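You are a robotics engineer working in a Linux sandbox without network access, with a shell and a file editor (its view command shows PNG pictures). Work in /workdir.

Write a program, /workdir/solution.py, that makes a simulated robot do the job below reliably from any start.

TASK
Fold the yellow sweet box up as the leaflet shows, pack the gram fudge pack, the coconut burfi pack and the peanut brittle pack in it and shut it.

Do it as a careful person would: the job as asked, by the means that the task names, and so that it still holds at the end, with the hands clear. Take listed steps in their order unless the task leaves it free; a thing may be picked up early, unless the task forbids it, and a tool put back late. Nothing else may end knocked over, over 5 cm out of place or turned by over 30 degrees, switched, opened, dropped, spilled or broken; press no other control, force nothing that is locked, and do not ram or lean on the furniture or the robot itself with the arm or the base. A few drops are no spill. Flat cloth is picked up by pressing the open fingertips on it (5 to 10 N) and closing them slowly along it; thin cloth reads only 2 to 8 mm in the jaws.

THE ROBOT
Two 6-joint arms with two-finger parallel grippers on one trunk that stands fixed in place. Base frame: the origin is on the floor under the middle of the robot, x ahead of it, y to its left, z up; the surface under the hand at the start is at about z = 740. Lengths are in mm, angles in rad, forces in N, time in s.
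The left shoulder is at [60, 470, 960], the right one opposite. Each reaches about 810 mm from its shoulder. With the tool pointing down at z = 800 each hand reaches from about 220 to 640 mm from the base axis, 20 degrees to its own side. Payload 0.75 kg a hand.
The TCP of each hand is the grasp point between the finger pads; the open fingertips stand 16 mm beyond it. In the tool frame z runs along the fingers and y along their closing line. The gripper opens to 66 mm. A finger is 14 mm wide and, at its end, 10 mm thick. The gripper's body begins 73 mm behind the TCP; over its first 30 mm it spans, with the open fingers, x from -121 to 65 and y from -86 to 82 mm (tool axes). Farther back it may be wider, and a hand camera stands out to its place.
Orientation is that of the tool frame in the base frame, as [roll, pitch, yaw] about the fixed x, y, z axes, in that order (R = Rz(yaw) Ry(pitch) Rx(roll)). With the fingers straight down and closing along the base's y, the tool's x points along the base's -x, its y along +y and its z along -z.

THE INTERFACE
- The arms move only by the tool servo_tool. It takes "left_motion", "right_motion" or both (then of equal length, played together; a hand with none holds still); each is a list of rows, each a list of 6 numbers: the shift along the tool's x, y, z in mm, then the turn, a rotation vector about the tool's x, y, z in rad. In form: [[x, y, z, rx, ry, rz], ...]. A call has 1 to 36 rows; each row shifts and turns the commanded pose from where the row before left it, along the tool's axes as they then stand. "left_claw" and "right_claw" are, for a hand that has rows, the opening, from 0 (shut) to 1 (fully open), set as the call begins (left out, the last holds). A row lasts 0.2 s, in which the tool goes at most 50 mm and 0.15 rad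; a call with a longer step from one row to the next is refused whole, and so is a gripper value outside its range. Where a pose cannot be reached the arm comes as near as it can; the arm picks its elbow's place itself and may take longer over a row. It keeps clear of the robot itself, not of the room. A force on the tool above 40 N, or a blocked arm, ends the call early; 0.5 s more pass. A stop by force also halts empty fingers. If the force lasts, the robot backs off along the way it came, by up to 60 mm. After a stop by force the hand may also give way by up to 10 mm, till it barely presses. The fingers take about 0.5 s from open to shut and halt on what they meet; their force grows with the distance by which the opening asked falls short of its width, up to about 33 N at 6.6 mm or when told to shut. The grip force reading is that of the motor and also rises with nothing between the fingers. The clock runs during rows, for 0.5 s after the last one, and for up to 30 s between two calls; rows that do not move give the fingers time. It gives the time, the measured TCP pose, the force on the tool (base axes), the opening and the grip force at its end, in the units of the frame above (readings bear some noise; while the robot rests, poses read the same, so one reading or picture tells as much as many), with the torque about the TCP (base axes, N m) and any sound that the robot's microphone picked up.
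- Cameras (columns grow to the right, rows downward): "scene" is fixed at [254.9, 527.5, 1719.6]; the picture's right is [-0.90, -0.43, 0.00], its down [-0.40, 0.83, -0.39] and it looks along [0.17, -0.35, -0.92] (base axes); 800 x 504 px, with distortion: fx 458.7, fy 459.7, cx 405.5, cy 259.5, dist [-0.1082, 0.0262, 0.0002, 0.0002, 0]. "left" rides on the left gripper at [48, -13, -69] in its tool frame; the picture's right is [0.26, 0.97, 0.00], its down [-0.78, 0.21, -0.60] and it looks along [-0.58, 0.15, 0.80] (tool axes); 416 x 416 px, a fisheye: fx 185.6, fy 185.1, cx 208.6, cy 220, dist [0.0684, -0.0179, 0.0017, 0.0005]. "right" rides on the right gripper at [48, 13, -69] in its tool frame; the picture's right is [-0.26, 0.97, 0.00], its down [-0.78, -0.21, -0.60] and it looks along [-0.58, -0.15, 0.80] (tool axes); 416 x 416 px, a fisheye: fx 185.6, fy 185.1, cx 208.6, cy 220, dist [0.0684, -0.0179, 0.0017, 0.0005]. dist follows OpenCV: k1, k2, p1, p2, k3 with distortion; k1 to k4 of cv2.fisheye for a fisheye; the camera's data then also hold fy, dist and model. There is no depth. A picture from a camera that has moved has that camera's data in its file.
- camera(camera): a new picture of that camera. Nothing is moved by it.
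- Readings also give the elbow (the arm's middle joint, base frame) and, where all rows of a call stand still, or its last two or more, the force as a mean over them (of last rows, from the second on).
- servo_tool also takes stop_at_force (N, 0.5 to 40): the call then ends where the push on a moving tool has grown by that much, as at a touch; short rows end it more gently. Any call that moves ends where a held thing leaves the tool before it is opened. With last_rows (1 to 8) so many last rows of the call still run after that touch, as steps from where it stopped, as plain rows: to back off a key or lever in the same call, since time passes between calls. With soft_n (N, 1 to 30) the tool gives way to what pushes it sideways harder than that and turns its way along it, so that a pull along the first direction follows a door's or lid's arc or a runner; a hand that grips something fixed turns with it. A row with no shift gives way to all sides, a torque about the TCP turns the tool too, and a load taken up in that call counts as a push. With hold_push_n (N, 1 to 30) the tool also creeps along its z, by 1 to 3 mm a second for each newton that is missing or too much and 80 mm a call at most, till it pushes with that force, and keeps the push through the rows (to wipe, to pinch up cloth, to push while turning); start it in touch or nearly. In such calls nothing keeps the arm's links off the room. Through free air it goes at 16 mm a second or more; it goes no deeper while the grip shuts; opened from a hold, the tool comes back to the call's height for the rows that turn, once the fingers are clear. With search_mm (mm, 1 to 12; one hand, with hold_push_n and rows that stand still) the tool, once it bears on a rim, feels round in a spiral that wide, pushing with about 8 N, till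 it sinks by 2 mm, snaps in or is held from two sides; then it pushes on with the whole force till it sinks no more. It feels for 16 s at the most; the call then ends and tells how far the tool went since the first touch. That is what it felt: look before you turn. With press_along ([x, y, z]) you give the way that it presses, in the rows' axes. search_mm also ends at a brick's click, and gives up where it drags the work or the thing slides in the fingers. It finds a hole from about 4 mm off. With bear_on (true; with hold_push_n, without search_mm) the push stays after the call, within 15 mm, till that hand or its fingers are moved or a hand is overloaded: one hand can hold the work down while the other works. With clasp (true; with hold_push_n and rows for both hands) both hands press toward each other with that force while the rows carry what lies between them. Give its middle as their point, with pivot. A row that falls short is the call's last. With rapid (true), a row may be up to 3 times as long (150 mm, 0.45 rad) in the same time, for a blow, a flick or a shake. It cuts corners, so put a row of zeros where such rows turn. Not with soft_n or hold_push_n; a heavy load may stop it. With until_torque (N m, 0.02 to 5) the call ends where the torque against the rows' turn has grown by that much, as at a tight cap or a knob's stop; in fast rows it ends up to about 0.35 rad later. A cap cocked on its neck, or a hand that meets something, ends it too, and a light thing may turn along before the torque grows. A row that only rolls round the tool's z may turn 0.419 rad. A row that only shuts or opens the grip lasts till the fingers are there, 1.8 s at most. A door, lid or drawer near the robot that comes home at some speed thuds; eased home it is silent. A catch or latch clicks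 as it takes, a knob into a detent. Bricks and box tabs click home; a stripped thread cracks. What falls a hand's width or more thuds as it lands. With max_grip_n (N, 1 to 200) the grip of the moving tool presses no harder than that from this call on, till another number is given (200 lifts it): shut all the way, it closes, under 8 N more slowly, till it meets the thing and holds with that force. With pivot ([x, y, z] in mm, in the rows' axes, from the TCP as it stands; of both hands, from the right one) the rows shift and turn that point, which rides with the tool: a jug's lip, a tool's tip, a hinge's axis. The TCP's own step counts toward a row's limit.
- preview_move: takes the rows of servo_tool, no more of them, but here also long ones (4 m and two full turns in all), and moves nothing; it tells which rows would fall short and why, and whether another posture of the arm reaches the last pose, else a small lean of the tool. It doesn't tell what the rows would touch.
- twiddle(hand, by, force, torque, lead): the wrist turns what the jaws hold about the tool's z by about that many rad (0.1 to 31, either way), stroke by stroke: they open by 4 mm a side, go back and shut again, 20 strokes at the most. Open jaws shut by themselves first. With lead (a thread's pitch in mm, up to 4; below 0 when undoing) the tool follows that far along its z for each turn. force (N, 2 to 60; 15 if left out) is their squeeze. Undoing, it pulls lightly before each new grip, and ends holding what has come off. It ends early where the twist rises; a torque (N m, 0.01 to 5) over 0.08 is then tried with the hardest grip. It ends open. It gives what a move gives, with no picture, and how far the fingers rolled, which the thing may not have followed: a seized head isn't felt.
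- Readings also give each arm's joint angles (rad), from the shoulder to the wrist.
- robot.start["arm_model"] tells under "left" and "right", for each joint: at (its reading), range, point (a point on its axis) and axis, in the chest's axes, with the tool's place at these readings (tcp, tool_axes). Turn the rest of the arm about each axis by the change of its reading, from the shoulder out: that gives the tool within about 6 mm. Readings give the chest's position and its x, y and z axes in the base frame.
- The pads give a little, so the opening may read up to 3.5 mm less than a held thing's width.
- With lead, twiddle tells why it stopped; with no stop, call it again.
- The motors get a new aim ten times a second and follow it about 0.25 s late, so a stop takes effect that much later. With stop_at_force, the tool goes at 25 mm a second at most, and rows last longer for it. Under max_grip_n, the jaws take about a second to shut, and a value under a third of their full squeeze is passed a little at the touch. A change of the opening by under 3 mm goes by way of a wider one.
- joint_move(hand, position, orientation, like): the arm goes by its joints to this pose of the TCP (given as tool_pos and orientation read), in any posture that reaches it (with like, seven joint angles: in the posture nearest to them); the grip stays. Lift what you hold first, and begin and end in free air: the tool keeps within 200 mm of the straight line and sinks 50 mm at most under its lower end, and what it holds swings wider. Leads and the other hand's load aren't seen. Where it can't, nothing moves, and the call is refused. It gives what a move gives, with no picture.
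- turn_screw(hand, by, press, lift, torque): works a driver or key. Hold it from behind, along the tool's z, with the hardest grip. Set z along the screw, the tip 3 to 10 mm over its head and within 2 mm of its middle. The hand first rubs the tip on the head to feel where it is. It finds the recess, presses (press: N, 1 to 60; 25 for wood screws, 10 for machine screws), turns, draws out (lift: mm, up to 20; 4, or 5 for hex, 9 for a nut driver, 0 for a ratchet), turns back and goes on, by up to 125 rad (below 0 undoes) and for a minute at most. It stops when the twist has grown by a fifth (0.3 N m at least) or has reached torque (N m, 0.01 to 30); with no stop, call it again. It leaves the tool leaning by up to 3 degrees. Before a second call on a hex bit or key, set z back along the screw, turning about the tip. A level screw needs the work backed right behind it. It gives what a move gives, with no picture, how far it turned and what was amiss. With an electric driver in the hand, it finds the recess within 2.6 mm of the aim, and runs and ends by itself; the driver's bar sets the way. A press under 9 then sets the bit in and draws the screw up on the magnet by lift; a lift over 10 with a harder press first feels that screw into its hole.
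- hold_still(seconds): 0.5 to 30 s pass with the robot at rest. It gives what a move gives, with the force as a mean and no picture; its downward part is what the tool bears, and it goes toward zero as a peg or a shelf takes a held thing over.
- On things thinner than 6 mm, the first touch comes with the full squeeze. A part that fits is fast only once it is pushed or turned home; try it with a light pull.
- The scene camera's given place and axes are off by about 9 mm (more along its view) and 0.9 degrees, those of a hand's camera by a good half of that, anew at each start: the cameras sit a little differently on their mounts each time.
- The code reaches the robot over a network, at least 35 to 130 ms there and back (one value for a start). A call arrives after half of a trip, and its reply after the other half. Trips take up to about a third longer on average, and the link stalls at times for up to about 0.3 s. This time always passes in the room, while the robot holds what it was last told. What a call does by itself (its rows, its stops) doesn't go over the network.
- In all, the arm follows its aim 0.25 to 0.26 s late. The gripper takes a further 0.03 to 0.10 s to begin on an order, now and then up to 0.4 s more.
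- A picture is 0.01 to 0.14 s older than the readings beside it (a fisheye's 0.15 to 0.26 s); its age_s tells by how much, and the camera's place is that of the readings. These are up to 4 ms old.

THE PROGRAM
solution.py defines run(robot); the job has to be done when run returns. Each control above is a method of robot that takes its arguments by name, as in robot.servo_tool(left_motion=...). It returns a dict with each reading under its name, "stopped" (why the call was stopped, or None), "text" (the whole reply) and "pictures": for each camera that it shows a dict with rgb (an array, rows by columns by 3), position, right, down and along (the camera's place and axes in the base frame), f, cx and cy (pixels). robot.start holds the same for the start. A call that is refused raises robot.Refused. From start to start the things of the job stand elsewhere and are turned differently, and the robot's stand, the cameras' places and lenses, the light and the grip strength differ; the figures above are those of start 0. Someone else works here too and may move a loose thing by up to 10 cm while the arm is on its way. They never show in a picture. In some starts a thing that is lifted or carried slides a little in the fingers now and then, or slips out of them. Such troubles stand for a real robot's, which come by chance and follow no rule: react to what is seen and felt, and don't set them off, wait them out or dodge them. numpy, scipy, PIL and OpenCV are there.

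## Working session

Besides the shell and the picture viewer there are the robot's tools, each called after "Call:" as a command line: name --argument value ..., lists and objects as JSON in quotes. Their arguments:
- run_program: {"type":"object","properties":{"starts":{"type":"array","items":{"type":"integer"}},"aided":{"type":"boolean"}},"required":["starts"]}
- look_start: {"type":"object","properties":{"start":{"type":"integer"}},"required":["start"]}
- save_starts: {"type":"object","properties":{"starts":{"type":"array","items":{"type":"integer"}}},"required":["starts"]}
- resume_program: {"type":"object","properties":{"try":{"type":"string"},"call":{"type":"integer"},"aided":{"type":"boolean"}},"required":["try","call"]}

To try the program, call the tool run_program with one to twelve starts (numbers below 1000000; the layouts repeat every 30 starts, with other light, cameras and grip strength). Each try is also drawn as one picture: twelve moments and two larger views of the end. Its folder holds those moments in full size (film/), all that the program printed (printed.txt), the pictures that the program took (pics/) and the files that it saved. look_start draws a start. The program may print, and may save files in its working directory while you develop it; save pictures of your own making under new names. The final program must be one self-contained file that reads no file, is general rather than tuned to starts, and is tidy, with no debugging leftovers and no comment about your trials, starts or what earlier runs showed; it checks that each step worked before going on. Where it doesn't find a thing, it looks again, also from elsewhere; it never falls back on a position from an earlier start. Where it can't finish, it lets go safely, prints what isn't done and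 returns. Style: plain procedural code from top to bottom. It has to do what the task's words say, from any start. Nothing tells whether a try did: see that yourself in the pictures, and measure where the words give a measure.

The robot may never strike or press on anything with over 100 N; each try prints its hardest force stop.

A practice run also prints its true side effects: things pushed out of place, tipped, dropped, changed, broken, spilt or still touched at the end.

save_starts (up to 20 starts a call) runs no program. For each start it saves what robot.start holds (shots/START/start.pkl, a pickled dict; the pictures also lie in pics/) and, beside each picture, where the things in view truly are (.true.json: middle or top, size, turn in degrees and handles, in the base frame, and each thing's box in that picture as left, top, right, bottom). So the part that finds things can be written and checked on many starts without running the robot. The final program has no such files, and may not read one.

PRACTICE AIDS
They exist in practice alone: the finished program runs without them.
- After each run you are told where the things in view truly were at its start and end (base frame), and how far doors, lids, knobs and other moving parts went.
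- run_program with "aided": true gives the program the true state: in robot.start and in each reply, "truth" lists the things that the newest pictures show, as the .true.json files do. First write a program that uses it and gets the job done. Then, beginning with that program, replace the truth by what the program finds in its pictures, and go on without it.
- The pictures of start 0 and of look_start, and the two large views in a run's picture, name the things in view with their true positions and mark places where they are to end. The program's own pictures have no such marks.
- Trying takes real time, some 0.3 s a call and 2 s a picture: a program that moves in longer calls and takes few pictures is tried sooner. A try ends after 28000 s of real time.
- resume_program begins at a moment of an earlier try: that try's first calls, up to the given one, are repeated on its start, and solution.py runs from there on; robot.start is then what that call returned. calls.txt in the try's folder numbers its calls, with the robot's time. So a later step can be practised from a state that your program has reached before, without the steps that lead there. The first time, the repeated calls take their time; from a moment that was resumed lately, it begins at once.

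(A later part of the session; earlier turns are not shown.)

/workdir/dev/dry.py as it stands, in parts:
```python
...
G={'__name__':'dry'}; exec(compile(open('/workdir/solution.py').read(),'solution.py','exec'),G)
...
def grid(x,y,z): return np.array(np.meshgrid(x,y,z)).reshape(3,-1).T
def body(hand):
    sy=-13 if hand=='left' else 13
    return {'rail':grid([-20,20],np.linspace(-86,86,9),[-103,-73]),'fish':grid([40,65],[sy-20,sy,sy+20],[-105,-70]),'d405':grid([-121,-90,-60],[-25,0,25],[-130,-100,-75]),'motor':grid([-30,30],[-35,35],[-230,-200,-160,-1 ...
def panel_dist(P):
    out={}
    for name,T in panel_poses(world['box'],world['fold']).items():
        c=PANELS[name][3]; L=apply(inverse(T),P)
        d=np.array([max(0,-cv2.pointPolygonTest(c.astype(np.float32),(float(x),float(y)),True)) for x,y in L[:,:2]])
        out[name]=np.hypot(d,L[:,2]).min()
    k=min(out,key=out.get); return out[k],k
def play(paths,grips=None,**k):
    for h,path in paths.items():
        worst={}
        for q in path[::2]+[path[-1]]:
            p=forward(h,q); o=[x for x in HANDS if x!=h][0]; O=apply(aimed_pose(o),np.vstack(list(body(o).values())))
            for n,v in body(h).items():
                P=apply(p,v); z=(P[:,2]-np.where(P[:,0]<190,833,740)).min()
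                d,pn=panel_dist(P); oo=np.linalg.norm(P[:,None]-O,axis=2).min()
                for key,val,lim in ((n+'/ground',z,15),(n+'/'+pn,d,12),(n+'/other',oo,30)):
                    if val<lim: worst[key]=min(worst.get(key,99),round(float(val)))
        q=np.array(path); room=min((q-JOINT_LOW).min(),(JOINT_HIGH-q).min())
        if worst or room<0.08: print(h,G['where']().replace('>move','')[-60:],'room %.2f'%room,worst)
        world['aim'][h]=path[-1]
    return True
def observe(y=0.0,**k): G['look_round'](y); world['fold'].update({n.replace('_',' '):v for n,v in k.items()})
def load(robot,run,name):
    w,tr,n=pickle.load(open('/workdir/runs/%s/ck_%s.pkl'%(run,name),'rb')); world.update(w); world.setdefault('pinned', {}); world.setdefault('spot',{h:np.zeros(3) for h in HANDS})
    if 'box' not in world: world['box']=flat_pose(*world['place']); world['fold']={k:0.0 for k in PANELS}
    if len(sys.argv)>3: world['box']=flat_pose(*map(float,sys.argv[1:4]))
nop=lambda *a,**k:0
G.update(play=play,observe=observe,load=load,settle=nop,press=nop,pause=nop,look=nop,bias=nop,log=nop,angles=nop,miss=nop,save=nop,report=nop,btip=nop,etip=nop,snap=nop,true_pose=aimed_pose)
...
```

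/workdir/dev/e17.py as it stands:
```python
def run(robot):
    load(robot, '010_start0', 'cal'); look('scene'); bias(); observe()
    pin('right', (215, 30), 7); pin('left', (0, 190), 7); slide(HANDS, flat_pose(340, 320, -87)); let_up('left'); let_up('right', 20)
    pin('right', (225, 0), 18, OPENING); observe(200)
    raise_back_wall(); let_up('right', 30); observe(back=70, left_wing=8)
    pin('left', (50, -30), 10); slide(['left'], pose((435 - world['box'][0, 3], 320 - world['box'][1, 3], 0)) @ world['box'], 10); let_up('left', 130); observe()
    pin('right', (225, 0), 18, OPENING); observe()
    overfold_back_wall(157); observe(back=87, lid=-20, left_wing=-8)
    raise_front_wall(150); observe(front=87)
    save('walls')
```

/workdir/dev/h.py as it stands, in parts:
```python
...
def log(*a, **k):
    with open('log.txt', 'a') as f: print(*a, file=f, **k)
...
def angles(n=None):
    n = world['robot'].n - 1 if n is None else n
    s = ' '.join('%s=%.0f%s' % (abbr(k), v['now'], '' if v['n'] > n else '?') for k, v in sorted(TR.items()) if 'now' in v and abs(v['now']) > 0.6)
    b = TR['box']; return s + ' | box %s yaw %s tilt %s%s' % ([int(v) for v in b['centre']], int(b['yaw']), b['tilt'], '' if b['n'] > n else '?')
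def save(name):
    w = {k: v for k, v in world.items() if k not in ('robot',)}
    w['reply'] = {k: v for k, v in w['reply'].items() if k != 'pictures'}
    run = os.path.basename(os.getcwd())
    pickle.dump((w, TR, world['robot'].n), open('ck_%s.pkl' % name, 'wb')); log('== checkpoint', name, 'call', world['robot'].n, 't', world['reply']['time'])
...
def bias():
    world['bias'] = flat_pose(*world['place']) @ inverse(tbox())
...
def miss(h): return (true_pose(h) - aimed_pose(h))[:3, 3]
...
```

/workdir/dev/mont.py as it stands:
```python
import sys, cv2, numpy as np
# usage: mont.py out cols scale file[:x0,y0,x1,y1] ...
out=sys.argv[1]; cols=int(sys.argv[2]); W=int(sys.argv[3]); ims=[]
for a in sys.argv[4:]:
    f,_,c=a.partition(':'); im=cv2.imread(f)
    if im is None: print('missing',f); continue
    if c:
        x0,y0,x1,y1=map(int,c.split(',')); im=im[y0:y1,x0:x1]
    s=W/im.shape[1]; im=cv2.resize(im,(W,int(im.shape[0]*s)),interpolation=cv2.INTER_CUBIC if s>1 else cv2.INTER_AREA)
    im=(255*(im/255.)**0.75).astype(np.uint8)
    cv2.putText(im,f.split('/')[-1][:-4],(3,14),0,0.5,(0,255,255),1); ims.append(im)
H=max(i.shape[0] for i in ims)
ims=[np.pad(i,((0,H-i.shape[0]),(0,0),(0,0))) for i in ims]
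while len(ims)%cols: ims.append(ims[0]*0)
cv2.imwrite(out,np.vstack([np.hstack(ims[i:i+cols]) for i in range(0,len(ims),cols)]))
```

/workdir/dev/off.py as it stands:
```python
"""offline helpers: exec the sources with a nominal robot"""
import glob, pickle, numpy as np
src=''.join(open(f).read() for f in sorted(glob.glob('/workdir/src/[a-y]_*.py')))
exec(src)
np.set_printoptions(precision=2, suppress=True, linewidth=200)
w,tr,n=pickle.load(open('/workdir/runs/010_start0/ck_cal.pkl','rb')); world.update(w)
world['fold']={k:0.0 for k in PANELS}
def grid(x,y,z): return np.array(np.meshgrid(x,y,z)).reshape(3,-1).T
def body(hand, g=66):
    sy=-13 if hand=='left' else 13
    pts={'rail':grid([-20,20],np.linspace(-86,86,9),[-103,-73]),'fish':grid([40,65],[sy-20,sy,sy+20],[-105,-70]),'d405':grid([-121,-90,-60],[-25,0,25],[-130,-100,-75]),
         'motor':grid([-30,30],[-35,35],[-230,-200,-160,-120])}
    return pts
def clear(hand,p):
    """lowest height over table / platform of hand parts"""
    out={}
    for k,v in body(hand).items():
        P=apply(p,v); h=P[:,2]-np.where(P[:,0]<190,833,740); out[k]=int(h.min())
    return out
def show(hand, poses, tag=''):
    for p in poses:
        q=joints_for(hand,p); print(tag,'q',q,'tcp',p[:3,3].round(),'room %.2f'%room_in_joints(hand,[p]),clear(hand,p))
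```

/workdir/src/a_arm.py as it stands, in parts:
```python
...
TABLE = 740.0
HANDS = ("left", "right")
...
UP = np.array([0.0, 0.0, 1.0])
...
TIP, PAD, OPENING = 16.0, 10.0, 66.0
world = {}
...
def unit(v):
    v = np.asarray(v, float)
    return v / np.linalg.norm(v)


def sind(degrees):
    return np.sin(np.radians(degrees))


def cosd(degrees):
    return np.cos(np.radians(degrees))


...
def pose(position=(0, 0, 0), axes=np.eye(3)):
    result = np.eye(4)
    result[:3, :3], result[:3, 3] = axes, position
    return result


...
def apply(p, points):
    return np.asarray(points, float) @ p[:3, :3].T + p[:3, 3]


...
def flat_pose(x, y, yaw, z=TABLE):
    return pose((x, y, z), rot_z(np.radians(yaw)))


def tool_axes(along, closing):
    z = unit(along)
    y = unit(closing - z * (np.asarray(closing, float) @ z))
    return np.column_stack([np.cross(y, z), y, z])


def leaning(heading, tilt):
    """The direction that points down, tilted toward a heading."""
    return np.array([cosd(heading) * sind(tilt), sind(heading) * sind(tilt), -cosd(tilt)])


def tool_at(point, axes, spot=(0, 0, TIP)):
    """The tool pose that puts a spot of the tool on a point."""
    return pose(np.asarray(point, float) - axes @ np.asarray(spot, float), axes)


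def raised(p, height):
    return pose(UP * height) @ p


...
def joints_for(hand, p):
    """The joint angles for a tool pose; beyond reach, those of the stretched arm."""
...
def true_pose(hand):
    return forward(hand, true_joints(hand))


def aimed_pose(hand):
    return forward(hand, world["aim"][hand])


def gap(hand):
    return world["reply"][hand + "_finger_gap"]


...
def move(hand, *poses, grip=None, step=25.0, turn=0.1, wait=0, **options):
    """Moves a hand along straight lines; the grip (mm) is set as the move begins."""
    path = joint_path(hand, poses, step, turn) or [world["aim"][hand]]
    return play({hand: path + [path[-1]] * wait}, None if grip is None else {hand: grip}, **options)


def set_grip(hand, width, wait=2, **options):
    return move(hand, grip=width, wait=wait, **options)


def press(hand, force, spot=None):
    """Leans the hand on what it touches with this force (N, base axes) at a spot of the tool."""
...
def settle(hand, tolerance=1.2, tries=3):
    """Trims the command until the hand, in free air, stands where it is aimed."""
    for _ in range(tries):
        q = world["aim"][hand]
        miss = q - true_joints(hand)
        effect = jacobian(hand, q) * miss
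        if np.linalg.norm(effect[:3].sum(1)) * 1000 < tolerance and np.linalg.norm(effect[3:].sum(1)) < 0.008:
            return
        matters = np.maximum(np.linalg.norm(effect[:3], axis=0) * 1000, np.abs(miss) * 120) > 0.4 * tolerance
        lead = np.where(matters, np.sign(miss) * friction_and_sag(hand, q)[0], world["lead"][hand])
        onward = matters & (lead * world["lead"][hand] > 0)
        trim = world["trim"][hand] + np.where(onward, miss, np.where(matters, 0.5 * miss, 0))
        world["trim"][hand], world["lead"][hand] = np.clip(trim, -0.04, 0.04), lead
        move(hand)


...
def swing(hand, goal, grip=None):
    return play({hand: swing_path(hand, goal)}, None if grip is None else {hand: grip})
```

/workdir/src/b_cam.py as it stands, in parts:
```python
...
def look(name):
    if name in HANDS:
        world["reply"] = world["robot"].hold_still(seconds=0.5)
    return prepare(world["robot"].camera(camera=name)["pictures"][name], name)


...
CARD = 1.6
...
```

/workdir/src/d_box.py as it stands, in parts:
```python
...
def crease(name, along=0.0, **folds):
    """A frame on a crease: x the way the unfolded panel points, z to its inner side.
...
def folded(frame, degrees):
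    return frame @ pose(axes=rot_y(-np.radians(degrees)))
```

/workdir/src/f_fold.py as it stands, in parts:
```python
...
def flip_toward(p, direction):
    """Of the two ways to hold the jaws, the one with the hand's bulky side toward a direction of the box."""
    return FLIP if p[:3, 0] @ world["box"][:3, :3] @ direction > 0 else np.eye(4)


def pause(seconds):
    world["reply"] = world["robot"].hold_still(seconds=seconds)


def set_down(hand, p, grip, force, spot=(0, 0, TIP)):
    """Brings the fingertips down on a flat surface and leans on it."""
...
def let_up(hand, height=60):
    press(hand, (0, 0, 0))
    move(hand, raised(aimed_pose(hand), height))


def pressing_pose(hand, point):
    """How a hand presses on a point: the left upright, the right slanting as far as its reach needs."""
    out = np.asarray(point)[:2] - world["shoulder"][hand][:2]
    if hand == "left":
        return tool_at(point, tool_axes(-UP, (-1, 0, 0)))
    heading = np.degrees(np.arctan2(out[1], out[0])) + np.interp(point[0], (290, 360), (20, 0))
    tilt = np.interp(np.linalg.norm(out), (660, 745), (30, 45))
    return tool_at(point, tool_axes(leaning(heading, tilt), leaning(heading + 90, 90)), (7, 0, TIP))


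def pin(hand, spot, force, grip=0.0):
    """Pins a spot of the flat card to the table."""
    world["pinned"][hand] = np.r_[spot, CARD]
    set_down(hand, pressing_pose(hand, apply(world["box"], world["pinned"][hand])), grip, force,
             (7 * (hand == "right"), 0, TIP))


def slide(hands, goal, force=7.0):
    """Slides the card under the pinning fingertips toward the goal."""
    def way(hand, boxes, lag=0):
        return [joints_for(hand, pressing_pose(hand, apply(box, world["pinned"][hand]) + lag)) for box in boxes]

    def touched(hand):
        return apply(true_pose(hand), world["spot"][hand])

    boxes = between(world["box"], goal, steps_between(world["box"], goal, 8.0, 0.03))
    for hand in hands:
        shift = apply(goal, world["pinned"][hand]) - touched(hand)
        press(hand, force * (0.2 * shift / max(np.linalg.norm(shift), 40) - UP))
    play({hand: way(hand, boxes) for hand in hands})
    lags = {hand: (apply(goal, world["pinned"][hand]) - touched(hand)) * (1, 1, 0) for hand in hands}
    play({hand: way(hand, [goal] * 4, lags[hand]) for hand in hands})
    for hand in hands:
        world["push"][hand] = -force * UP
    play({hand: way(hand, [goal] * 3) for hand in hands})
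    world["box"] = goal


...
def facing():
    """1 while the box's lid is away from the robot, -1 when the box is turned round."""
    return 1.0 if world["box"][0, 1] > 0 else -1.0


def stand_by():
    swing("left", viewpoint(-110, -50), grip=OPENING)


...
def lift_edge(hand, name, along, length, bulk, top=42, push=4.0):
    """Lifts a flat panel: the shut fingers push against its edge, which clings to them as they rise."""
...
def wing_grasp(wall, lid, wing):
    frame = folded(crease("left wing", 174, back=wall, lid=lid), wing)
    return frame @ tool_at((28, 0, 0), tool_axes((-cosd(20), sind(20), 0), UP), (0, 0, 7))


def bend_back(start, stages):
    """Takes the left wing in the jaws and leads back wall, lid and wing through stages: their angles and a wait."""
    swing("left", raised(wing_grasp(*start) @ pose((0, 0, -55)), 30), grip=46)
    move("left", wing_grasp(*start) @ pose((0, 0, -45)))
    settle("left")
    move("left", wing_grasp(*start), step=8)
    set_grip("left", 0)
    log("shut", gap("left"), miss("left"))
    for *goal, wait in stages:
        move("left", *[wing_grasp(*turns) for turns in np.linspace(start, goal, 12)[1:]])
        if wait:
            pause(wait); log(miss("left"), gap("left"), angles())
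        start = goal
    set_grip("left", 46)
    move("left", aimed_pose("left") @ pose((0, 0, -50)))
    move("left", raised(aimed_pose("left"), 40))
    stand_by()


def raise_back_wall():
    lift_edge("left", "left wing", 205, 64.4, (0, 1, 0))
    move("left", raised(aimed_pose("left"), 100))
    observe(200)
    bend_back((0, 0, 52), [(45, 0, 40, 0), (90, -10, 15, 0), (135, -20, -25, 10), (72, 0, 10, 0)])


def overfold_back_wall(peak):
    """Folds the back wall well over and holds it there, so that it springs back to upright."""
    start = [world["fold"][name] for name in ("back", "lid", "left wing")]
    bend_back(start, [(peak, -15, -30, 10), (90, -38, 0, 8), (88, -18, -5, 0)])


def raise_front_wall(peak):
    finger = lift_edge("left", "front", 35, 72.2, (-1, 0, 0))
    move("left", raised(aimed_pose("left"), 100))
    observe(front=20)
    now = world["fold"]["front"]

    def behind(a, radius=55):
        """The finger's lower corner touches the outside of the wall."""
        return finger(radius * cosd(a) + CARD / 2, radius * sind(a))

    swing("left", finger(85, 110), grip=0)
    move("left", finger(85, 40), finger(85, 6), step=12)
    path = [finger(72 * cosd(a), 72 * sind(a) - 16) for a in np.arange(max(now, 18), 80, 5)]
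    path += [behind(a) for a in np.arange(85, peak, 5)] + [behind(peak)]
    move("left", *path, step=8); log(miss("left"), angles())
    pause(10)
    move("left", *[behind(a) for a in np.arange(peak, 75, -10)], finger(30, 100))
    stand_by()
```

```bash
cd /workdir
python3 - <<'EOF'
s=open('/workdir/src/f_fold.py').read()
s=s.replace('''    world["pinned"][hand] = np.r_[spot, CARD]
    set_down(hand, pressing_pose(hand, apply(world["box"], world["pinned"][hand])), grip, force,
             (7 * (hand == "right"), 0, TIP))
''','''    tip = (7 * (hand == "right"), 0, TIP)
    set_down(hand, pressing_pose(hand, apply(world["box"], (*spot, CARD))), grip, force, tip)
    world["pinned"][hand] = np.r_[spot, apply(true_pose(hand), tip)[2] - TABLE]
''')
s=s.replace("force=7.0","force=6.0").replace("np.interp(np.linalg.norm(out), (660, 745), (30, 45))","np.interp(np.linalg.norm(out), (630, 715), (28, 44))")
s=s.replace('''    move("left", aimed_pose("left") @ pose((0, 0, -50)))
    move("left", raised(aimed_pose("left"), 40))
''','''    clear = aimed_pose("left") @ pose((0, 0, -75))
    move("left", clear, pose(apply(world["box"], (-185, -20, 160)), clear[:3, :3]))
''')
s=s.replace("(72, 0, 10, 0)","(68, 0, 10, 0)")
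open('/workdir/src/f_fold.py','w').write(s)
s=open('/workdir/dev/dry.py').read()
s=s.replace("'motor':grid(","'finger':np.array([(x,y*(G['OPEN'][hand]/2+5+0.3*(16-z)),z) for x in (-7,7) for y in (-1,1) for z in (16,-10,-40)]),'motor':grid(")
s=s.replace("    for h,path in paths.items():\n        worst={}","    G['OPEN'].update(grips or {})\n    for h,path in paths.items():\n        worst={}")
s=s.replace("                d,pn=panel_dist(P);","                if n=='finger' and 'swing' not in G['where'](): continue\n                d,pn=panel_dist(P);")
s=s.replace("nop=lambda","G['OPEN']={'left':66,'right':66}\nnop=lambda")
s=s.replace("        if worst or room<0.08:","        if 'slide' in G['where'](): worst={}\n        if worst or room<0.05:")
open('/workdir/dev/dry.py','w').write(s)
EOF
sed -i "s/(50, -30), 10)/(50, -30), 6)/; s/@ world\['box'\], 10)/@ world['box'])/; s/back=70/back=66/" dev/e17.py; ./b dev/e17.py; python3 dev/dry.py
```

```text
left overfold_back_wall:811>bend_back:784>swing:320 room 0.39 {'finger/left wing': 1}
left overfold_back_wall:811>bend_back:791:275 room 0.23 {'rail/left wing': 9, 'd405/ground': 15}
dry ok
```

```bash
cd /workdir; python3 - <<'EOF'
s=open('/workdir/src/f_fold.py').read()
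s=s.replace('''    swing("left", raised(wing_grasp(*start) @ pose((0, 0, -55)), 30), grip=46)
    move("left", wing_grasp(*start) @ pose((0, 0, -45)))
''','''    aside = apply(world["box"], (-185, 20, 160))
    swing("left", pose(aside, wing_grasp(*start)[:3, :3]), grip=46)
    move("left", wing_grasp(*start) @ pose((0, 0, -75)), wing_grasp(*start) @ pose((0, 0, -50)))
''')
s=s.replace("pose(apply(world[\"box\"], (-185, -20, 160)), clear[:3, :3])","pose(aside, clear[:3, :3])")
open('/workdir/src/f_fold.py','w').write(s)
EOF
./b dev/e17.py; python3 dev/dry.py
```

```text
left overfold_back_wall:812>bend_back:792:275 room 0.23 {'rail/left wing': 9, 'd405/ground': 15}
dry ok
```

Call:
resume_program --try "010_start0" --call 46 --aided true

```text
start 0: the program ran to its end; ended at 315 s after 145 calls; force stops 0; side effects: sweet box right inner is still touched; picture: runs/035_start0/film.png
truly, at the start (base frame, mm): yellow sweet box middle [347.0, 310.0, 741.0], turned -107.0 degrees; gram fudge pack middle [419.0, -28.0, 753.0], turned -109.0 degrees; yellow sweet box inside top [351.0, 309.0, 742.0], turned -107.0 degrees; coconut burfi pack middle [489.0, -54.0, 753.0], turned -114.0 degrees; peanut brittle pack middle [559.0, -81.0, 753.0], turned -110.0 degrees; yellow sweet box back wall middle [440.0, 282.0, 741.0], turned to -0.0 degrees (shut 90.0, open 0.0); yellow sweet box front wall middle [254.0, 338.0, 741.0], turned to 0.0 degrees (shut 90.0, open 0.0); yellow sweet box left outer wall middle [385.0, 438.0, 741.0], turned to -0.0 degrees (shut 90.0, open 0.0); yellow sweet box left back ear middle [474.0, 399.0, 741.0], turned to 0.0 degrees (shut 90.0, open 0.0); yellow sweet box left front ear middle [290.0, 454.0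, 741.0], turned to -0.0 degrees (shut 90.0, open 0.0); yellow sweet box left wall top middle [397.0, 476.0, 741.0], turned to 0.0 degrees (shut 90.0, open 0.0); yellow sweet box right outer wall middle [309.0, 182.0, 741.0], turned to 0.0 degrees (shut 90.0, open 0.0); yellow sweet box right back ear middle [404.0, 166.0, 741.0], turned to 0.0 degrees (shut 90.0, open 0.0); yellow sweet box right front ear middle [220.0, 221.0, 741.0], turned to -0.0 degrees (shut 90.0, open 0.0); yellow sweet box left inner wall middle [408.0, 512.0, 741.0], turned to 0.0 degrees (shut 90.0, open 0.0); yellow sweet box lid middle [532.0, 255.0, 741.0], turned to -0.0 degrees (shut 90.0, open 0.0)
truly, at the end (base frame, mm): yellow sweet box middle [403.0, 311.0, 741.0], turned -90.0 degrees; gram fudge pack middle [419.0, -28.0, 753.0], turned -109.0 degrees; yellow sweet box inside top [407.0, 311.0, 743.0], turned -90.0 degrees; coconut burfi pack middle [489.0, -54.0, 753.0], turned -114.0 degrees; peanut brittle pack middle [559.0, -81.0, 753.0], turned -110.0 degrees; yellow sweet box right inner wall middle [403.0, 100.0, 741.0], turned to 0.4 degrees (shut 90.0, open 0.0); yellow sweet box right wall top middle [403.0, 138.0, 741.0], turned to -0.4 degrees (shut 90.0, open 0.0); yellow sweet box front wall middle [306.0, 311.0, 741.0], turned to 0.1 degrees (shut 90.0, open 0.0); yellow sweet box right outer wall middle [403.0, 177.0, 741.0], turned to -0.0 degrees (shut 90.0, open 0.0); yellow sweet box right front ear middle [307.0, 189.0, 742.0], turned to 0.9 degrees (shut 90.0, open 0.0); yellow sweet box right back ear middle [473.0, 189.0, 775.0], turned to -6.2 degrees (shut 90.0, open 0.0); small steel tray middle [489.0, -54.0, 744.0], turned -111.0 degrees; yellow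 sweet box left front ear middle [307.0, 433.0, 742.0], turned to 0.7 degrees (shut 90.0, open 0.0); yellow sweet box right lid wing middle [501.0, 196.0, 868.0], turned to 0.2 degrees (shut 90.0, open 0.0); yellow sweet box back wall middle [470.0, 311.0, 777.0], turned to 80.7 degrees (shut 90.0, open 0.0); yellow sweet box left outer wall middle [403.0, 445.0, 741.0], turned to 0.4 degrees (shut 90.0, open 0.0)
truly, parts that move: yellow sweet box back wall turns from 90 (shut) to 0 (open) degrees: -0 at the start, -0 to 85.7 on the way, 80.7 at the end; yellow sweet box front wall turns from 90 (shut) to 0 (open) degrees: 0 at the start, 0 to 0.1 on the way, 0.1 at the end; yellow sweet box left outer wall turns from 90 (shut) to 0 (open) degrees: -0 at the start, -0 to 0.5 on the way, 0.4 at the end; yellow sweet box left back ear turns from 90 (shut) to 0 (open) degrees: 0 at the start, -17.5 to 0.1 on the way, -6.2 at the end; yellow sweet box left front ear turns from 90 (shut) to 0 (open) degrees: -0 at the start, -0 to 0.7 on the way, 0.7 at the end; yellow sweet box left wall top turns from 90 (shut) to 0 (open) degrees: 0 at the start, 0 to 0 on the way, -0 at the end; yellow sweet box right outer wall turns from 90 (shut) to 0 (open) degrees: 0 at the start, -1.6 to 1.2 on the way, -0 at the end; yellow sweet box right back ear turns from 90 (shut) to 0 (open) degrees: 0 at the start, -17.5 to 0.2 on the way, -6.2 at the end
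```

```bash
cd /workdir; ./lastlog 300
```

```text
## /workdir/runs/035_start0
resume diff [-0.2  0.3  0.3] [-0.3  0.5  0.2]
obs1  | box [347, 310, 741] yaw -107 tilt 0
obs2  | box [346, 316, 741] yaw -92 tilt 0
obs3 llw=29 | box [349, 313, 741] yaw -93 tilt 0
shut 1.7 [5.5 1.6 6.6]
[2.5 5.1 6.8] 1.7 bw=79? llw=-25 lid=-17 rfe=1? | box [348, 313, 741] yaw -93 tilt 0
obs4 bw=65 llw=3 lid=-1 rfe=1 | box [348, 314, 741] yaw -93 tilt 0
obs5 bw=63 llw=3 lid=-2 rfe=1 | box [408, 316, 741] yaw -91 tilt 0
obs6 bw=63 llw=3 lid=-2 rfe=1 | box [407, 312, 741] yaw -91 tilt 0
shut 1.6 [-0.7  0.6  0.9]
[ 5.3  0.5 12.5] 1.7 bw=63? lbe=-18 llw=-30 lid=-2 rbe=-18 rfe=1? riw=1 row=-2 | box [406, 311, 742] yaw -91 tilt 0
[1.3 0.8 1.5] 1.7 bw=85 lbe=-6 llw=-1 lid=-32 rbe=-6 rfe=1 | box [403, 311, 742] yaw -90 tilt 0
obs7 bw=81 lbe=-6 llw=-4 lid=-15 rbe=-6 rfe=1 | box [403, 311, 741] yaw -90 tilt 0
  SHORT 191 ["row 3 (row 3: the arm would meet the robot's body; short by 5.0 mm and 0.0 rad)"] raise_front_wall:816>lift_edge:766>set_down:685>move:275
```

```bash
cd /workdir; python3 - <<'EOF'
s=open('/workdir/src/f_fold.py').read()
s=s.replace("            pause(wait); log","            settle(\"left\")\n            pause(wait); log")
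s=s.replace("        start = goal\n","        world[\"trim\"][\"left\"] = np.zeros(6)\n        start = goal\n")
s=s.replace("tool_at((28, 0, 0), tool_axes((-cosd(20)","tool_at((32, 0, 0), tool_axes((-cosd(20)")
s=s.replace('''    move("left", *path, step=8); log(miss("left"), angles())
''','''    move("left", *path, step=8); log(miss("left"), angles())
    settle("left"); log(miss("left"), angles())
''')
open('/workdir/src/f_fold.py','w').write(s)
s=open('/workdir/src/a_arm.py').read()
s=s.replace("np.clip(trim, -0.04, 0.04)","np.clip(trim, -0.1, 0.1)")
open('/workdir/src/a_arm.py','w').write(s)
EOF
cat > dev/e17.py <<'EOF'
def run(robot):
    load(robot, '010_start0', 'cal'); look('scene'); bias(); observe()
    pin('right', (215, 30), 7); pin('left', (0, 190), 7); slide(HANDS, flat_pose(340, 320, -87)); let_up('left'); let_up('right', 20)
    pin('right', (225, 0), 18, OPENING); observe(200)
    raise_back_wall(); let_up('right', 30); observe(back=66, left_wing=8)
    for i in range(3):
        if world['box'][0, 3] > 430: break
        pin('left', (50, -30), 8); slide(['left'], pose((442 - world['box'][0, 3], 320 - world['box'][1, 3], 0)) @ world['box'], 8); let_up('left', 130); observe()
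    pin('right', (225, 0), 18, OPENING); observe()
    overfold_back_wall(157); observe(back=87, lid=-20, left_wing=-8)
    save('back')
    raise_front_wall(150); observe(front=87)
    save('walls')
EOF
./b dev/e17.py; python3 dev/dry.py
```

```text
left overfold_back_wall:814>bend_back:792:275 room 0.21 {'d405/ground': 15}
dry ok
```

Call:
resume_program --try "010_start0" --call 46 --aided true

```text
start 0: the program crashed; ended at 280 s after 140 calls; force stops 0; side effects: sweet box right inner is still touched; picture: runs/036_start0/film.png
truly, at the start (base frame, mm): yellow sweet box middle [347.0, 310.0, 741.0], turned -107.0 degrees; gram fudge pack middle [419.0, -28.0, 753.0], turned -109.0 degrees; yellow sweet box inside top [351.0, 309.0, 742.0], turned -107.0 degrees; coconut burfi pack middle [489.0, -54.0, 753.0], turned -114.0 degrees; peanut brittle pack middle [559.0, -81.0, 753.0], turned -110.0 degrees; yellow sweet box back wall middle [440.0, 282.0, 741.0], turned to -0.0 degrees (shut 90.0, open 0.0); yellow sweet box front wall middle [254.0, 338.0, 741.0], turned to 0.0 degrees (shut 90.0, open 0.0); yellow sweet box left outer wall middle [385.0, 438.0, 741.0], turned to -0.0 degrees (shut 90.0, open 0.0); yellow sweet box left back ear middle [474.0, 399.0, 741.0], turned to 0.0 degrees (shut 90.0, open 0.0); yellow sweet box left front ear middle [290.0, 454.0, 741.0], turned to -0.0 degrees (shut 90.0, open 0.0); yellow sweet box left wall top middle [397.0, 476.0, 741.0], turned to 0.0 degrees (shut 90.0, open 0.0); yellow sweet box right outer wall middle [309.0, 182.0, 741.0], turned to 0.0 degrees (shut 90.0, open 0.0); yellow sweet box right back ear middle [404.0, 166.0, 741.0], turned to 0.0 degrees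 (shut 90.0, open 0.0); yellow sweet box right front ear middle [220.0, 221.0, 741.0], turned to -0.0 degrees (shut 90.0, open 0.0); yellow sweet box left inner wall middle [408.0, 512.0, 741.0], turned to 0.0 degrees (shut 90.0, open 0.0); yellow sweet box lid middle [532.0, 255.0, 741.0], turned to -0.0 degrees (shut 90.0, open 0.0)
truly, at the end (base frame, mm): yellow sweet box middle [437.0, 315.0, 741.0], turned -91.0 degrees; gram fudge pack middle [419.0, -28.0, 753.0], turned -109.0 degrees; yellow sweet box inside top [441.0, 315.0, 743.0], turned -91.0 degrees; coconut burfi pack middle [489.0, -54.0, 753.0], turned -114.0 degrees; peanut brittle pack middle [559.0, -81.0, 753.0], turned -110.0 degrees; yellow sweet box right inner wall middle [433.0, 104.0, 741.0], turned to 0.3 degrees (shut 90.0, open 0.0); yellow sweet box right wall top middle [433.0, 143.0, 741.0], turned to -0.3 degrees (shut 90.0, open 0.0); yellow sweet box right outer wall middle [434.0, 182.0, 741.0], turned to -0.0 degrees (shut 90.0, open 0.0); yellow sweet box right back ear middle [513.0, 192.0, 772.0], turned to -1.2 degrees (shut 90.0, open 0.0); yellow sweet box left lid wing middle [570.0, 427.0, 854.0], turned to 2.7 degrees (shut 90.0, open 0.0); yellow sweet box right front ear middle [338.0, 195.0, 742.0], turned to 1.0 degrees (shut 90.0, open 0.0); small steel tray middle [489.0, -54.0, 744.0], turned -111.0 degrees; yellow sweet box left back ear middle [517.0, 435.0, 772.0], turned to -1.1 degrees (shut 90.0, open 0.0); yellow sweet box left wall top middle [440.0, 488.0, 741.0], turned to -0.0 degrees (shut 90.0, open 0.0); yellow sweet box left inner wall middle [441.0, 526.0, 741.0], turned to 0.0 degrees (shut 90.0, open 0.0); yellow sweet box left outer wall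 middle [439.0, 449.0, 741.0], turned to 0.0 degrees (shut 90.0, open 0.0)
truly, parts that move: yellow sweet box back wall turns from 90 (shut) to 0 (open) degrees: -0 at the start, -0 to 80.5 on the way, 61.5 at the end; yellow sweet box front wall turns from 90 (shut) to 0 (open) degrees: 0 at the start, 0 to 0.1 on the way, 0.1 at the end; yellow sweet box left outer wall turns from 90 (shut) to 0 (open) degrees: -0 at the start, -0 to 0.8 on the way, 0 at the end; yellow sweet box left back ear turns from 90 (shut) to 0 (open) degrees: 0 at the start, -3.8 to 0.1 on the way, -1.1 at the end; yellow sweet box left front ear turns from 90 (shut) to 0 (open) degrees: -0 at the start, -0 to 0.8 on the way, 0.6 at the end; yellow sweet box left wall top turns from 90 (shut) to 0 (open) degrees: 0 at the start, 0 to 0 on the way, -0 at the end; yellow sweet box right outer wall turns from 90 (shut) to 0 (open) degrees: 0 at the start, -2.9 to 1.2 on the way, -0 at the end; yellow sweet box right back ear turns from 90 (shut) to 0 (open) degrees: 0 at the start, -3.8 to 0.1 on the way, -1.2 at the end
Traceback (most recent call last):
  File "solution.py", line 940, in run
    overfold_back_wall(157); observe(back=87, lid=-20, left_wing=-8)
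    ~~~~~~~~~~~~~~~~~~^^^^^
  File "solution.py", line 814, in overfold_back_wall
    bend_back(start, [(peak, -15, -30, 10), (90, -38, 0, 8), (88, -18, -5, 0)])
    ~~~~~~~~~^^^^^^^^^^^^^^^^^^^^^^^^^^^^^^^^^^^^^^^^^^^^^^^^^^^^^^^^^^^^^^^^^^
  File "solution.py", line 786, in bend_back
    move("left", wing_grasp(*start) @ pose((0, 0, -75)), wing_grasp(*start) @ pose((0, 0, -50)))
    ~~~~^^^^^^^^^^^^^^^^^^^^^^^^^^^^^^^^^^^^^^^^^^^^^^^^^^^^^^^^^^^^^^^^^^^^^^^^^^^^^^^^^^^^^^^^
  File "solution.py", line 274, in move
    path = joint_path(hand, poses, step, turn) or [world["aim"][hand]]
           ~~~~~~~~~~^^^^^^^^^^^^^^^^^^^^^^^^^
  File "solution.py", line 225, in joint_path
    raise Trouble(f"the {hand} arm cannot reach where it is needed")
<run_path>.Trouble: the left arm cannot reach where it is needed
```

```bash
cd /workdir; ./lastlog 300
```

```text
## /workdir/runs/036_start0
resume diff [-0.2  0.3  0.3] [-0.3  0.5  0.2]
obs1  | box [347, 310, 741] yaw -107 tilt 0
obs2  | box [346, 318, 741] yaw -92 tilt 0
obs3 llw=31 | box [350, 316, 741] yaw -93 tilt 0
shut 1.6 [ 2.7 -0.9  3.8]
[4.6 1.1 1.2] 1.7 bw=80? lbe=-1 llw=-25 lid=-20 rbe=-1 rfe=1? | box [352, 315, 741] yaw -94 tilt 0
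obs4 bw=70 lbe=-1 lfe=1 llw=3 lid=-7 rbe=-1 rfe=1 | box [351, 317, 741] yaw -93 tilt 0
obs5 bw=61 lbe=-1 lfe=1 llw=3 lid=-8 rbe=-1 rfe=1 | box [427, 318, 741] yaw -92 tilt 0
obs6 bw=62 lbe=-1 llw=3 lid=-8 rbe=-1 rfe=1 | box [439, 317, 741] yaw -91 tilt 0
obs7 bw=62 lbe=-1 llw=3 lid=-8 rbe=-1 rfe=1 | box [437, 315, 741] yaw -91 tilt 0
    move("left", wing_grasp(*start) @ pose((0, 0, -75)), wing_grasp(*start) @ pose((0, 0, -50)))
    ~~~~^^^^^^^^^^^^^^^^^^^^^^^^^^^^^^^^^^^^^^^^^^^^^^^^^^^^^^^^^^^^^^^^^^^^^^^^^^^^^^^^^^^^^^^^
  File "solution.py", line 274, in move
    path = joint_path(hand, poses, step, turn) or [world["aim"][hand]]
           ~~~~~~~~~~^^^^^^^^^^^^^^^^^^^^^^^^^
  File "solution.py", line 225, in joint_path
    raise Trouble(f"the {hand} arm cannot reach where it is needed")
<run_path>.Trouble: the left arm cannot reach where it is needed
```

```bash
cd /workdir
python3 - <<'EOF'
s=open('/workdir/src/f_fold.py').read()
s=s.replace("(135, -20, -25, 10), (68, 0, 10, 0)]","(157, -15, -30, 10), (90, -38, 0, 8), (88, -18, -5, 0)]")
open('/workdir/src/f_fold.py','w').write(s)
s=open('/workdir/dev/e17.py').read()
s=s.replace("    overfold_back_wall(157); observe(back=87, lid=-20, left_wing=-8)\n","").replace("observe(back=66, left_wing=8)","observe(back=87, lid=-20, left_wing=-8)")
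open('/workdir/dev/e17.py','w').write(s)
EOF
./b dev/e17.py; python3 dev/dry.py
```

```text
left raise_back_wall:808>bend_back:792:275 room 0.44 {'d405/ground': 15}
dry ok
```

Call:
resume_program --try "010_start0" --call 46 --aided true

```text
start 0: the program ran to its end; ended at 187 s after 71 calls; force stops 1, the hardest at 40 N; side effects: sweet box left dust is still touched; sweet box right inner is still touched; picture: runs/037_start0/film.png
truly, at the start (base frame, mm): yellow sweet box middle [347.0, 310.0, 741.0], turned -107.0 degrees; gram fudge pack middle [419.0, -28.0, 753.0], turned -109.0 degrees; yellow sweet box inside top [351.0, 309.0, 742.0], turned -107.0 degrees; coconut burfi pack middle [489.0, -54.0, 753.0], turned -114.0 degrees; peanut brittle pack middle [559.0, -81.0, 753.0], turned -110.0 degrees; yellow sweet box back wall middle [440.0, 282.0, 741.0], turned to -0.0 degrees (shut 90.0, open 0.0); yellow sweet box front wall middle [254.0, 338.0, 741.0], turned to 0.0 degrees (shut 90.0, open 0.0); yellow sweet box left outer wall middle [385.0, 438.0, 741.0], turned to -0.0 degrees (shut 90.0, open 0.0); yellow sweet box left back ear middle [474.0, 399.0, 741.0], turned to 0.0 degrees (shut 90.0, open 0.0); yellow sweet box left front ear middle [290.0, 454.0, 741.0], turned to -0.0 degrees (shut 90.0, open 0.0); yellow sweet box left wall top middle [397.0, 476.0, 741.0], turned to 0.0 degrees (shut 90.0, open 0.0); yellow sweet box right outer wall middle [309.0, 182.0, 741.0], turned to 0.0 degrees (shut 90.0, open 0.0); yellow sweet box right back ear middle [404.0, 166.0, 741.0], turned to 0.0 degrees (shut 90.0, open 0.0); yellow sweet box right front ear middle [220.0, 221.0, 741.0], turned to -0.0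 degrees (shut 90.0, open 0.0); yellow sweet box left inner wall middle [408.0, 512.0, 741.0], turned to 0.0 degrees (shut 90.0, open 0.0); yellow sweet box lid middle [532.0, 255.0, 741.0], turned to -0.0 degrees (shut 90.0, open 0.0)
truly, at the end (base frame, mm): yellow sweet box middle [349.0, 319.0, 741.0], turned -92.0 degrees; gram fudge pack middle [419.0, -28.0, 753.0], turned -109.0 degrees; yellow sweet box inside top [353.0, 319.0, 742.0], turned -92.0 degrees; coconut burfi pack middle [489.0, -54.0, 753.0], turned -114.0 degrees; peanut brittle pack middle [559.0, -81.0, 753.0], turned -110.0 degrees; yellow sweet box left lid wing middle [312.0, 432.0, 827.0], turned to -29.5 degrees (shut 90.0, open 0.0); yellow sweet box right inner wall middle [341.0, 108.0, 741.0], turned to 0.2 degrees (shut 90.0, open 0.0); yellow sweet box right wall top middle [342.0, 146.0, 741.0], turned to -0.2 degrees (shut 90.0, open 0.0); yellow sweet box left back ear middle [390.0, 438.0, 768.0], turned to -18.9 degrees (shut 90.0, open 0.0); yellow sweet box left outer wall middle [354.0, 452.0, 741.0], turned to 0.1 degrees (shut 90.0, open 0.0); yellow sweet box left wall top middle [355.0, 491.0, 741.0], turned to 0.0 degrees (shut 90.0, open 0.0); yellow sweet box right outer wall middle [344.0, 185.0, 741.0], turned to 0.0 degrees (shut 90.0, open 0.0); yellow sweet box left front ear middle [257.0, 444.0, 741.0], turned to 0.3 degrees (shut 90.0, open 0.0); yellow sweet box right back ear middle [381.0, 197.0, 768.0], turned to -18.9 degrees (shut 90.0, open 0.0); yellow sweet box left inner wall middle [357.0, 530.0, 741.0], turned to -0.0 degrees (shut 90.0, open 0.0); yellow sweet box lid middle [300.0, 321.0, 815.0], turned to -1.3 degrees (shut 90.0, open 0.0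)
truly, parts that move: yellow sweet box back wall turns from 90 (shut) to 0 (open) degrees: -0 at the start, -0 to 79.8 on the way, 79.8 at the end; yellow sweet box front wall turns from 90 (shut) to 0 (open) degrees: 0 at the start, 0 to 0 on the way, 0 at the end; yellow sweet box left outer wall turns from 90 (shut) to 0 (open) degrees: -0 at the start, -0 to 0.1 on the way, 0.1 at the end; yellow sweet box left back ear turns from 90 (shut) to 0 (open) degrees: 0 at the start, -18.9 to 0.1 on the way, -18.9 at the end; yellow sweet box left front ear turns from 90 (shut) to 0 (open) degrees: -0 at the start, -0 to 0.3 on the way, 0.3 at the end; yellow sweet box left wall top turns from 90 (shut) to 0 (open) degrees: 0 at the start, 0 to 0 on the way, 0 at the end; yellow sweet box right outer wall turns from 90 (shut) to 0 (open) degrees: 0 at the start, 0 to 0.9 on the way, 0 at the end; yellow sweet box right back ear turns from 90 (shut) to 0 (open) degrees: 0 at the start, -18.9 to 0.1 on the way, -18.9 at the end
```

```bash
cd /workdir; ./lastlog 300
```

```text
## /workdir/runs/037_start0
resume diff [-0.2  0.3  0.3] [-0.3  0.5  0.2]
obs1  | box [347, 310, 741] yaw -107 tilt 0
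obs2  | box [347, 321, 741] yaw -92 tilt 0
obs3 llw=34 | box [351, 319, 741] yaw -93 tilt 0
shut 1.7 [1.5 2.  3.2]
  STOP 117 stopped in row 1 (left hand): the force on the tool passed its limit at 40 N (the readings raise_back_wall:808>bend_back:794>settle:306>move:275
```

```bash
cd /workdir; ./tr 113 117 | sed 's/raise_back_wall>//; s/ | box.*//' | cut -c1-150; python3 dev/mont.py tmp/m.png 2 700 runs/037_start0/film.png:0,700,1600,1300 | head -3; python3 -c "
from PIL import Image; im=Image.open('/workdir/runs/037_start0/film.png'); print(im.size); w,h=im.size; im.crop((0,int(h*0.58),w,h)).save('/workdir/tmp/m.png')"
```

```text
113 l bend_back>set_grip 3 tip [-104. 172.5 22.5] miss [-2.1 1.4 3.2] F [-1.4 7. -0.4] g 1.7 llw=52
114 l bend_back 11 tip [-106.4 135. 88.5] miss [-2.9 1.1 -0.6] F [-3.8 11.5 -5.2] g 1.7 bw=35 llw=38 lid=10 rfe=1 riw=1 row=1
115 l bend_back 11 tip [-112.6 73.1 112.5] miss [-3.3 4.4 1.1] F [-5.9 5.2 3.9] g 1.8 bw=80 llw=15 lid=1 rfe=1
116 l bend_back 22 tip [-110.4 -20.7 76.2] miss [-2.2 3.1 14.5] F [-12.8 -6.6 21.9] g 1.8 bw=80? lbe=-10 llw=-28 lid=-1 rbe=-10 rfe=1?
117 l bend_back>settle 1 tip [-107.7 -21.1 70.8] miss [0.6 2.8 9.2] F [0.9 1.3 0.1] g 1.8 bw=80? lbe=-19 llw=-30 lid=-1 rbe=-19 rfe=1?
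(1280, 1000)
```

View /workdir/tmp/m.png

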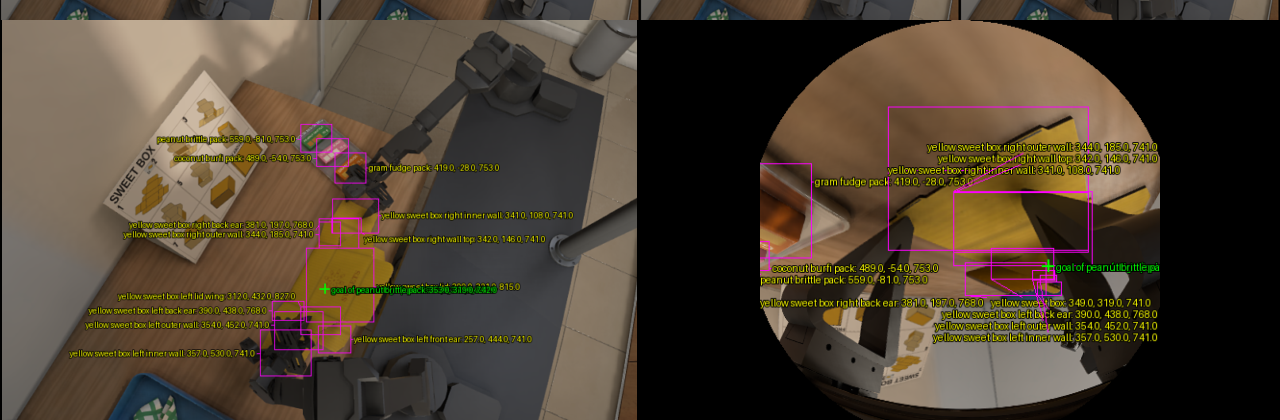

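```bash
cd /workdir
python3 - <<'EOF'
s=open('/workdir/src/f_fold.py').read()
s=s.replace('''            settle("left")
            pause(wait); log''','''            press("left", -2 * UP, (0, 0, 7))
            pause(wait); log''')
s=s.replace('''        world["trim"]["left"] = np.zeros(6)
        start''','''        world["push"]["left"] = np.zeros(3)
        start''')
s=s.replace("(157, -15, -30, 10), (90, -38, 0, 8), (88, -18, -5, 0)]","(155, -15, -30, 10), (87, -3, -15, 0)]")
s=s.replace('''    settle("left"); log(miss("left"), angles())
''','')
s+='''

def near_side():
    return "left" if facing() > 0 else "right"


def fold_ear(wall):
    """Pushes an ear of the front or back wall well into the box and holds it there."""
    name = f"{near_side()} {wall} ear"
    frame = crease(name, -99 if wall == "front" else 99)
    axes = world["box"][:3, :3] @ tool_axes(leaning(90 - 90 * facing(), 58), (0, facing(), 0))

    def behind(a, radius=42.0, away=11.0):
        return tool_at(apply(folded(frame, a), (radius, 0, -away)), axes)

    now = world["fold"][name]
    outside = pose(apply(world["box"], (-215 * facing(), 0, 110)), axes)
    swing("left", outside, grip=0)
    move("left", behind(min(now, 50), 80, 18))
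    move("left", behind(now, 42, 18), *[behind(a, 42, np.interp(a, (60, 120), (11, 6))) for a in np.linspace(now, 150, 16)], step=10)
    pause(10); log(miss("left"), angles())
    move("left", *[behind(a, 42, 8) for a in (130, 110, 90, 70)], outside)
    stand_by()


def flap_point(outer, total, along_inner):
    """A point on the outside of the inner wall, in the frame of the side's crease."""
    def ray(a):
        return np.array([cosd(a), 0, sind(a)])
    return 72.5 * ray(outer) + 5.8 * ray((outer + total) / 2) + along_inner * ray(total) + CARD / 2 * ray(total - 90)


def flap_angles():
    outer, top, inner = (world["fold"][f"{near_side()} {name}"] for name in ("outer", "top", "inner"))
    return outer, outer + top + inner


def lift_flap():
    lift_edge("left", near_side() + " top", -10, 76.2, (0, facing(), 0), top=56)
    move("left", raised(aimed_pose("left"), 80))


def curl_flap():
    """Pushes the lifted side flap up and over with the upright fingers."""
    frame = crease(near_side() + " outer", -12)
    axes = tool_axes(-UP, (1, 0, 0))
    flip = flip_toward(frame @ pose(axes=axes), (0, facing(), 0))

    def finger(point):
        return frame @ tool_at(point, axes, (0, -PAD, TIP)) @ flip

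    start = np.array(flap_angles())
    edge = flap_point(*start, 70.4)
    low = min(edge[2] - 5, 22)
    swing("left", finger(edge + (15, 0, 60)), grip=0)
    move("left", finger(edge + (15, 0, -low)))
    path = [flap_point(*a, 70.4) - (0, 0, low) if a[1] < 90 else flap_point(*a, 70.4 - low)
            for a in np.linspace(start, (42, 125), 16)]
    move("left", *map(finger, path), step=10)
    pause(8); log(miss("left"), angles())
    move("left", *map(finger, path[:5:-2]), finger(path[5] + (25, 0, 40)))
    stand_by()


def roll_side():
    """One finger pushes the inner wall over; the other meets the outer wall, and the jaws shut on both."""
    frame = crease(near_side() + " outer", -12)
    flip = flip_toward(frame @ pose(axes=tool_axes(-UP, (1, 0, 0))), (0, -1, 0))
    inward = -frame[:3, 0]

    def fork(total, outer=90.0):
        """The tool pose and opening that put the first finger on the inner wall."""
        span = flap_point(90, max(total, 180), 43) - (CARD / 2, 0, 30)
        width, closing = np.linalg.norm(span), unit(span)
        axes = tool_axes(np.cross((0, -1, 0), closing) * -1, closing)
        stand_off = max(0, PAD * closing @ (-sind(total), 0, cosd(total)))
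        touch = flap_point(outer, total, 43) + stand_off * np.array([sind(total), 0, -cosd(total)])
        return frame @ tool_at(touch, axes, (0, min(width, OPENING) / 2, TIP)) @ flip, min(width, OPENING)

    outer, total = flap_angles()
    over = [fork(t, o)[0] for t, o in np.linspace((total, outer), (180, 90), 18)]
    swing("left", pose(-30 * inward + 50 * UP) @ over[0], grip=OPENING)
    move("left", pose(-15 * inward) @ over[0])
    settle("left")
    move("left", *over[:9], step=8); log(miss("left"), angles())
    press("left", 1.0 * inward, (0, 0, TIP))
    move("left", *over[9:], step=8); log(miss("left"), angles())
    for total in range(190, 271, 10):
        world["push"]["left"] = min(3.5, 1 + (total - 180) / 10) * inward
        p, width = fork(total)
        move("left", p, grip=width); log(total, miss("left"), gap("left"), angles())
    set_grip("left", 0); log(miss("left"), gap("left"), angles())
    press("left", (0, 0, 0))
    set_grip("left", 30)
    move("left", raised(aimed_pose("left"), 90))
    stand_by()
'''
open('/workdir/src/f_fold.py','w').write(s)
EOF
cat > tmp/t1.py <<'EOF'
exec(open('/workdir/dev/off.py').read())
for yaw in (-110,-100,-90,-80,-70):
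  for y in (320,390):
    world['box']=flat_pose(437,y,yaw); out=[]
    for tilt,X,z in ((41,-190,50),(41,-75,52),(20,-85,35),(0,-94,30)):
        ax=tool_axes(leaning(0,tilt),leaning(180,90+0)*-1); p=world['box']@tool_at((X,-12,z),ax); p=p@flip_toward(p,(0,-1,0))
        out.append(np.round(joints_for('left',p)[3:],2))
    print(yaw,y,*out)
EOF
python3 tmp/t1.py
```

```text
-110 320 [0.54 1.49 2.27] [0.66 1.26 2.3 ] [0.4  0.96 2.53] [-0.    0.78  2.94]
-110 390 [0.47 1.61 2.22] [0.57 1.35 2.23] [0.35 1.02 2.4 ] [-0.    0.77  2.76]
-100 320 [0.6  1.33 2.27] [0.76 1.13 2.33] [0.46 0.86 2.62] [-0.    0.75  3.11]
-100 390 [0.53 1.45 2.23] [0.66 1.23 2.26] [0.41 0.93 2.49] [-0.    0.74  2.93]
-90 320 [0.69 1.18 2.25] [0.87 1.   2.33] [0.52 0.76 2.72] [-0.    0.71 -2.99]
-90 390 [0.59 1.31 2.23] [0.76 1.11 2.28] [0.47 0.83 2.59] [-0.    0.71  3.1 ]
-80 320 [0.8  1.04 2.22] [1.02 0.88 2.32] [0.59 0.66 2.83] [-0.    0.68 -2.8 ]
-80 390 [0.68 1.17 2.21] [0.88 0.99 2.29] [0.53 0.73 2.68] [-0.    0.68 -3.  ]
-70 320 [0.94 0.91 2.17] [1.21 0.76 2.28] [0.66 0.55 2.95] [-0.    0.66 -2.6 ]
-70 390 [0.78 1.04 2.18] [1.03 0.87 2.27] [0.61 0.63 2.78] [-0.    0.65 -2.81]
```

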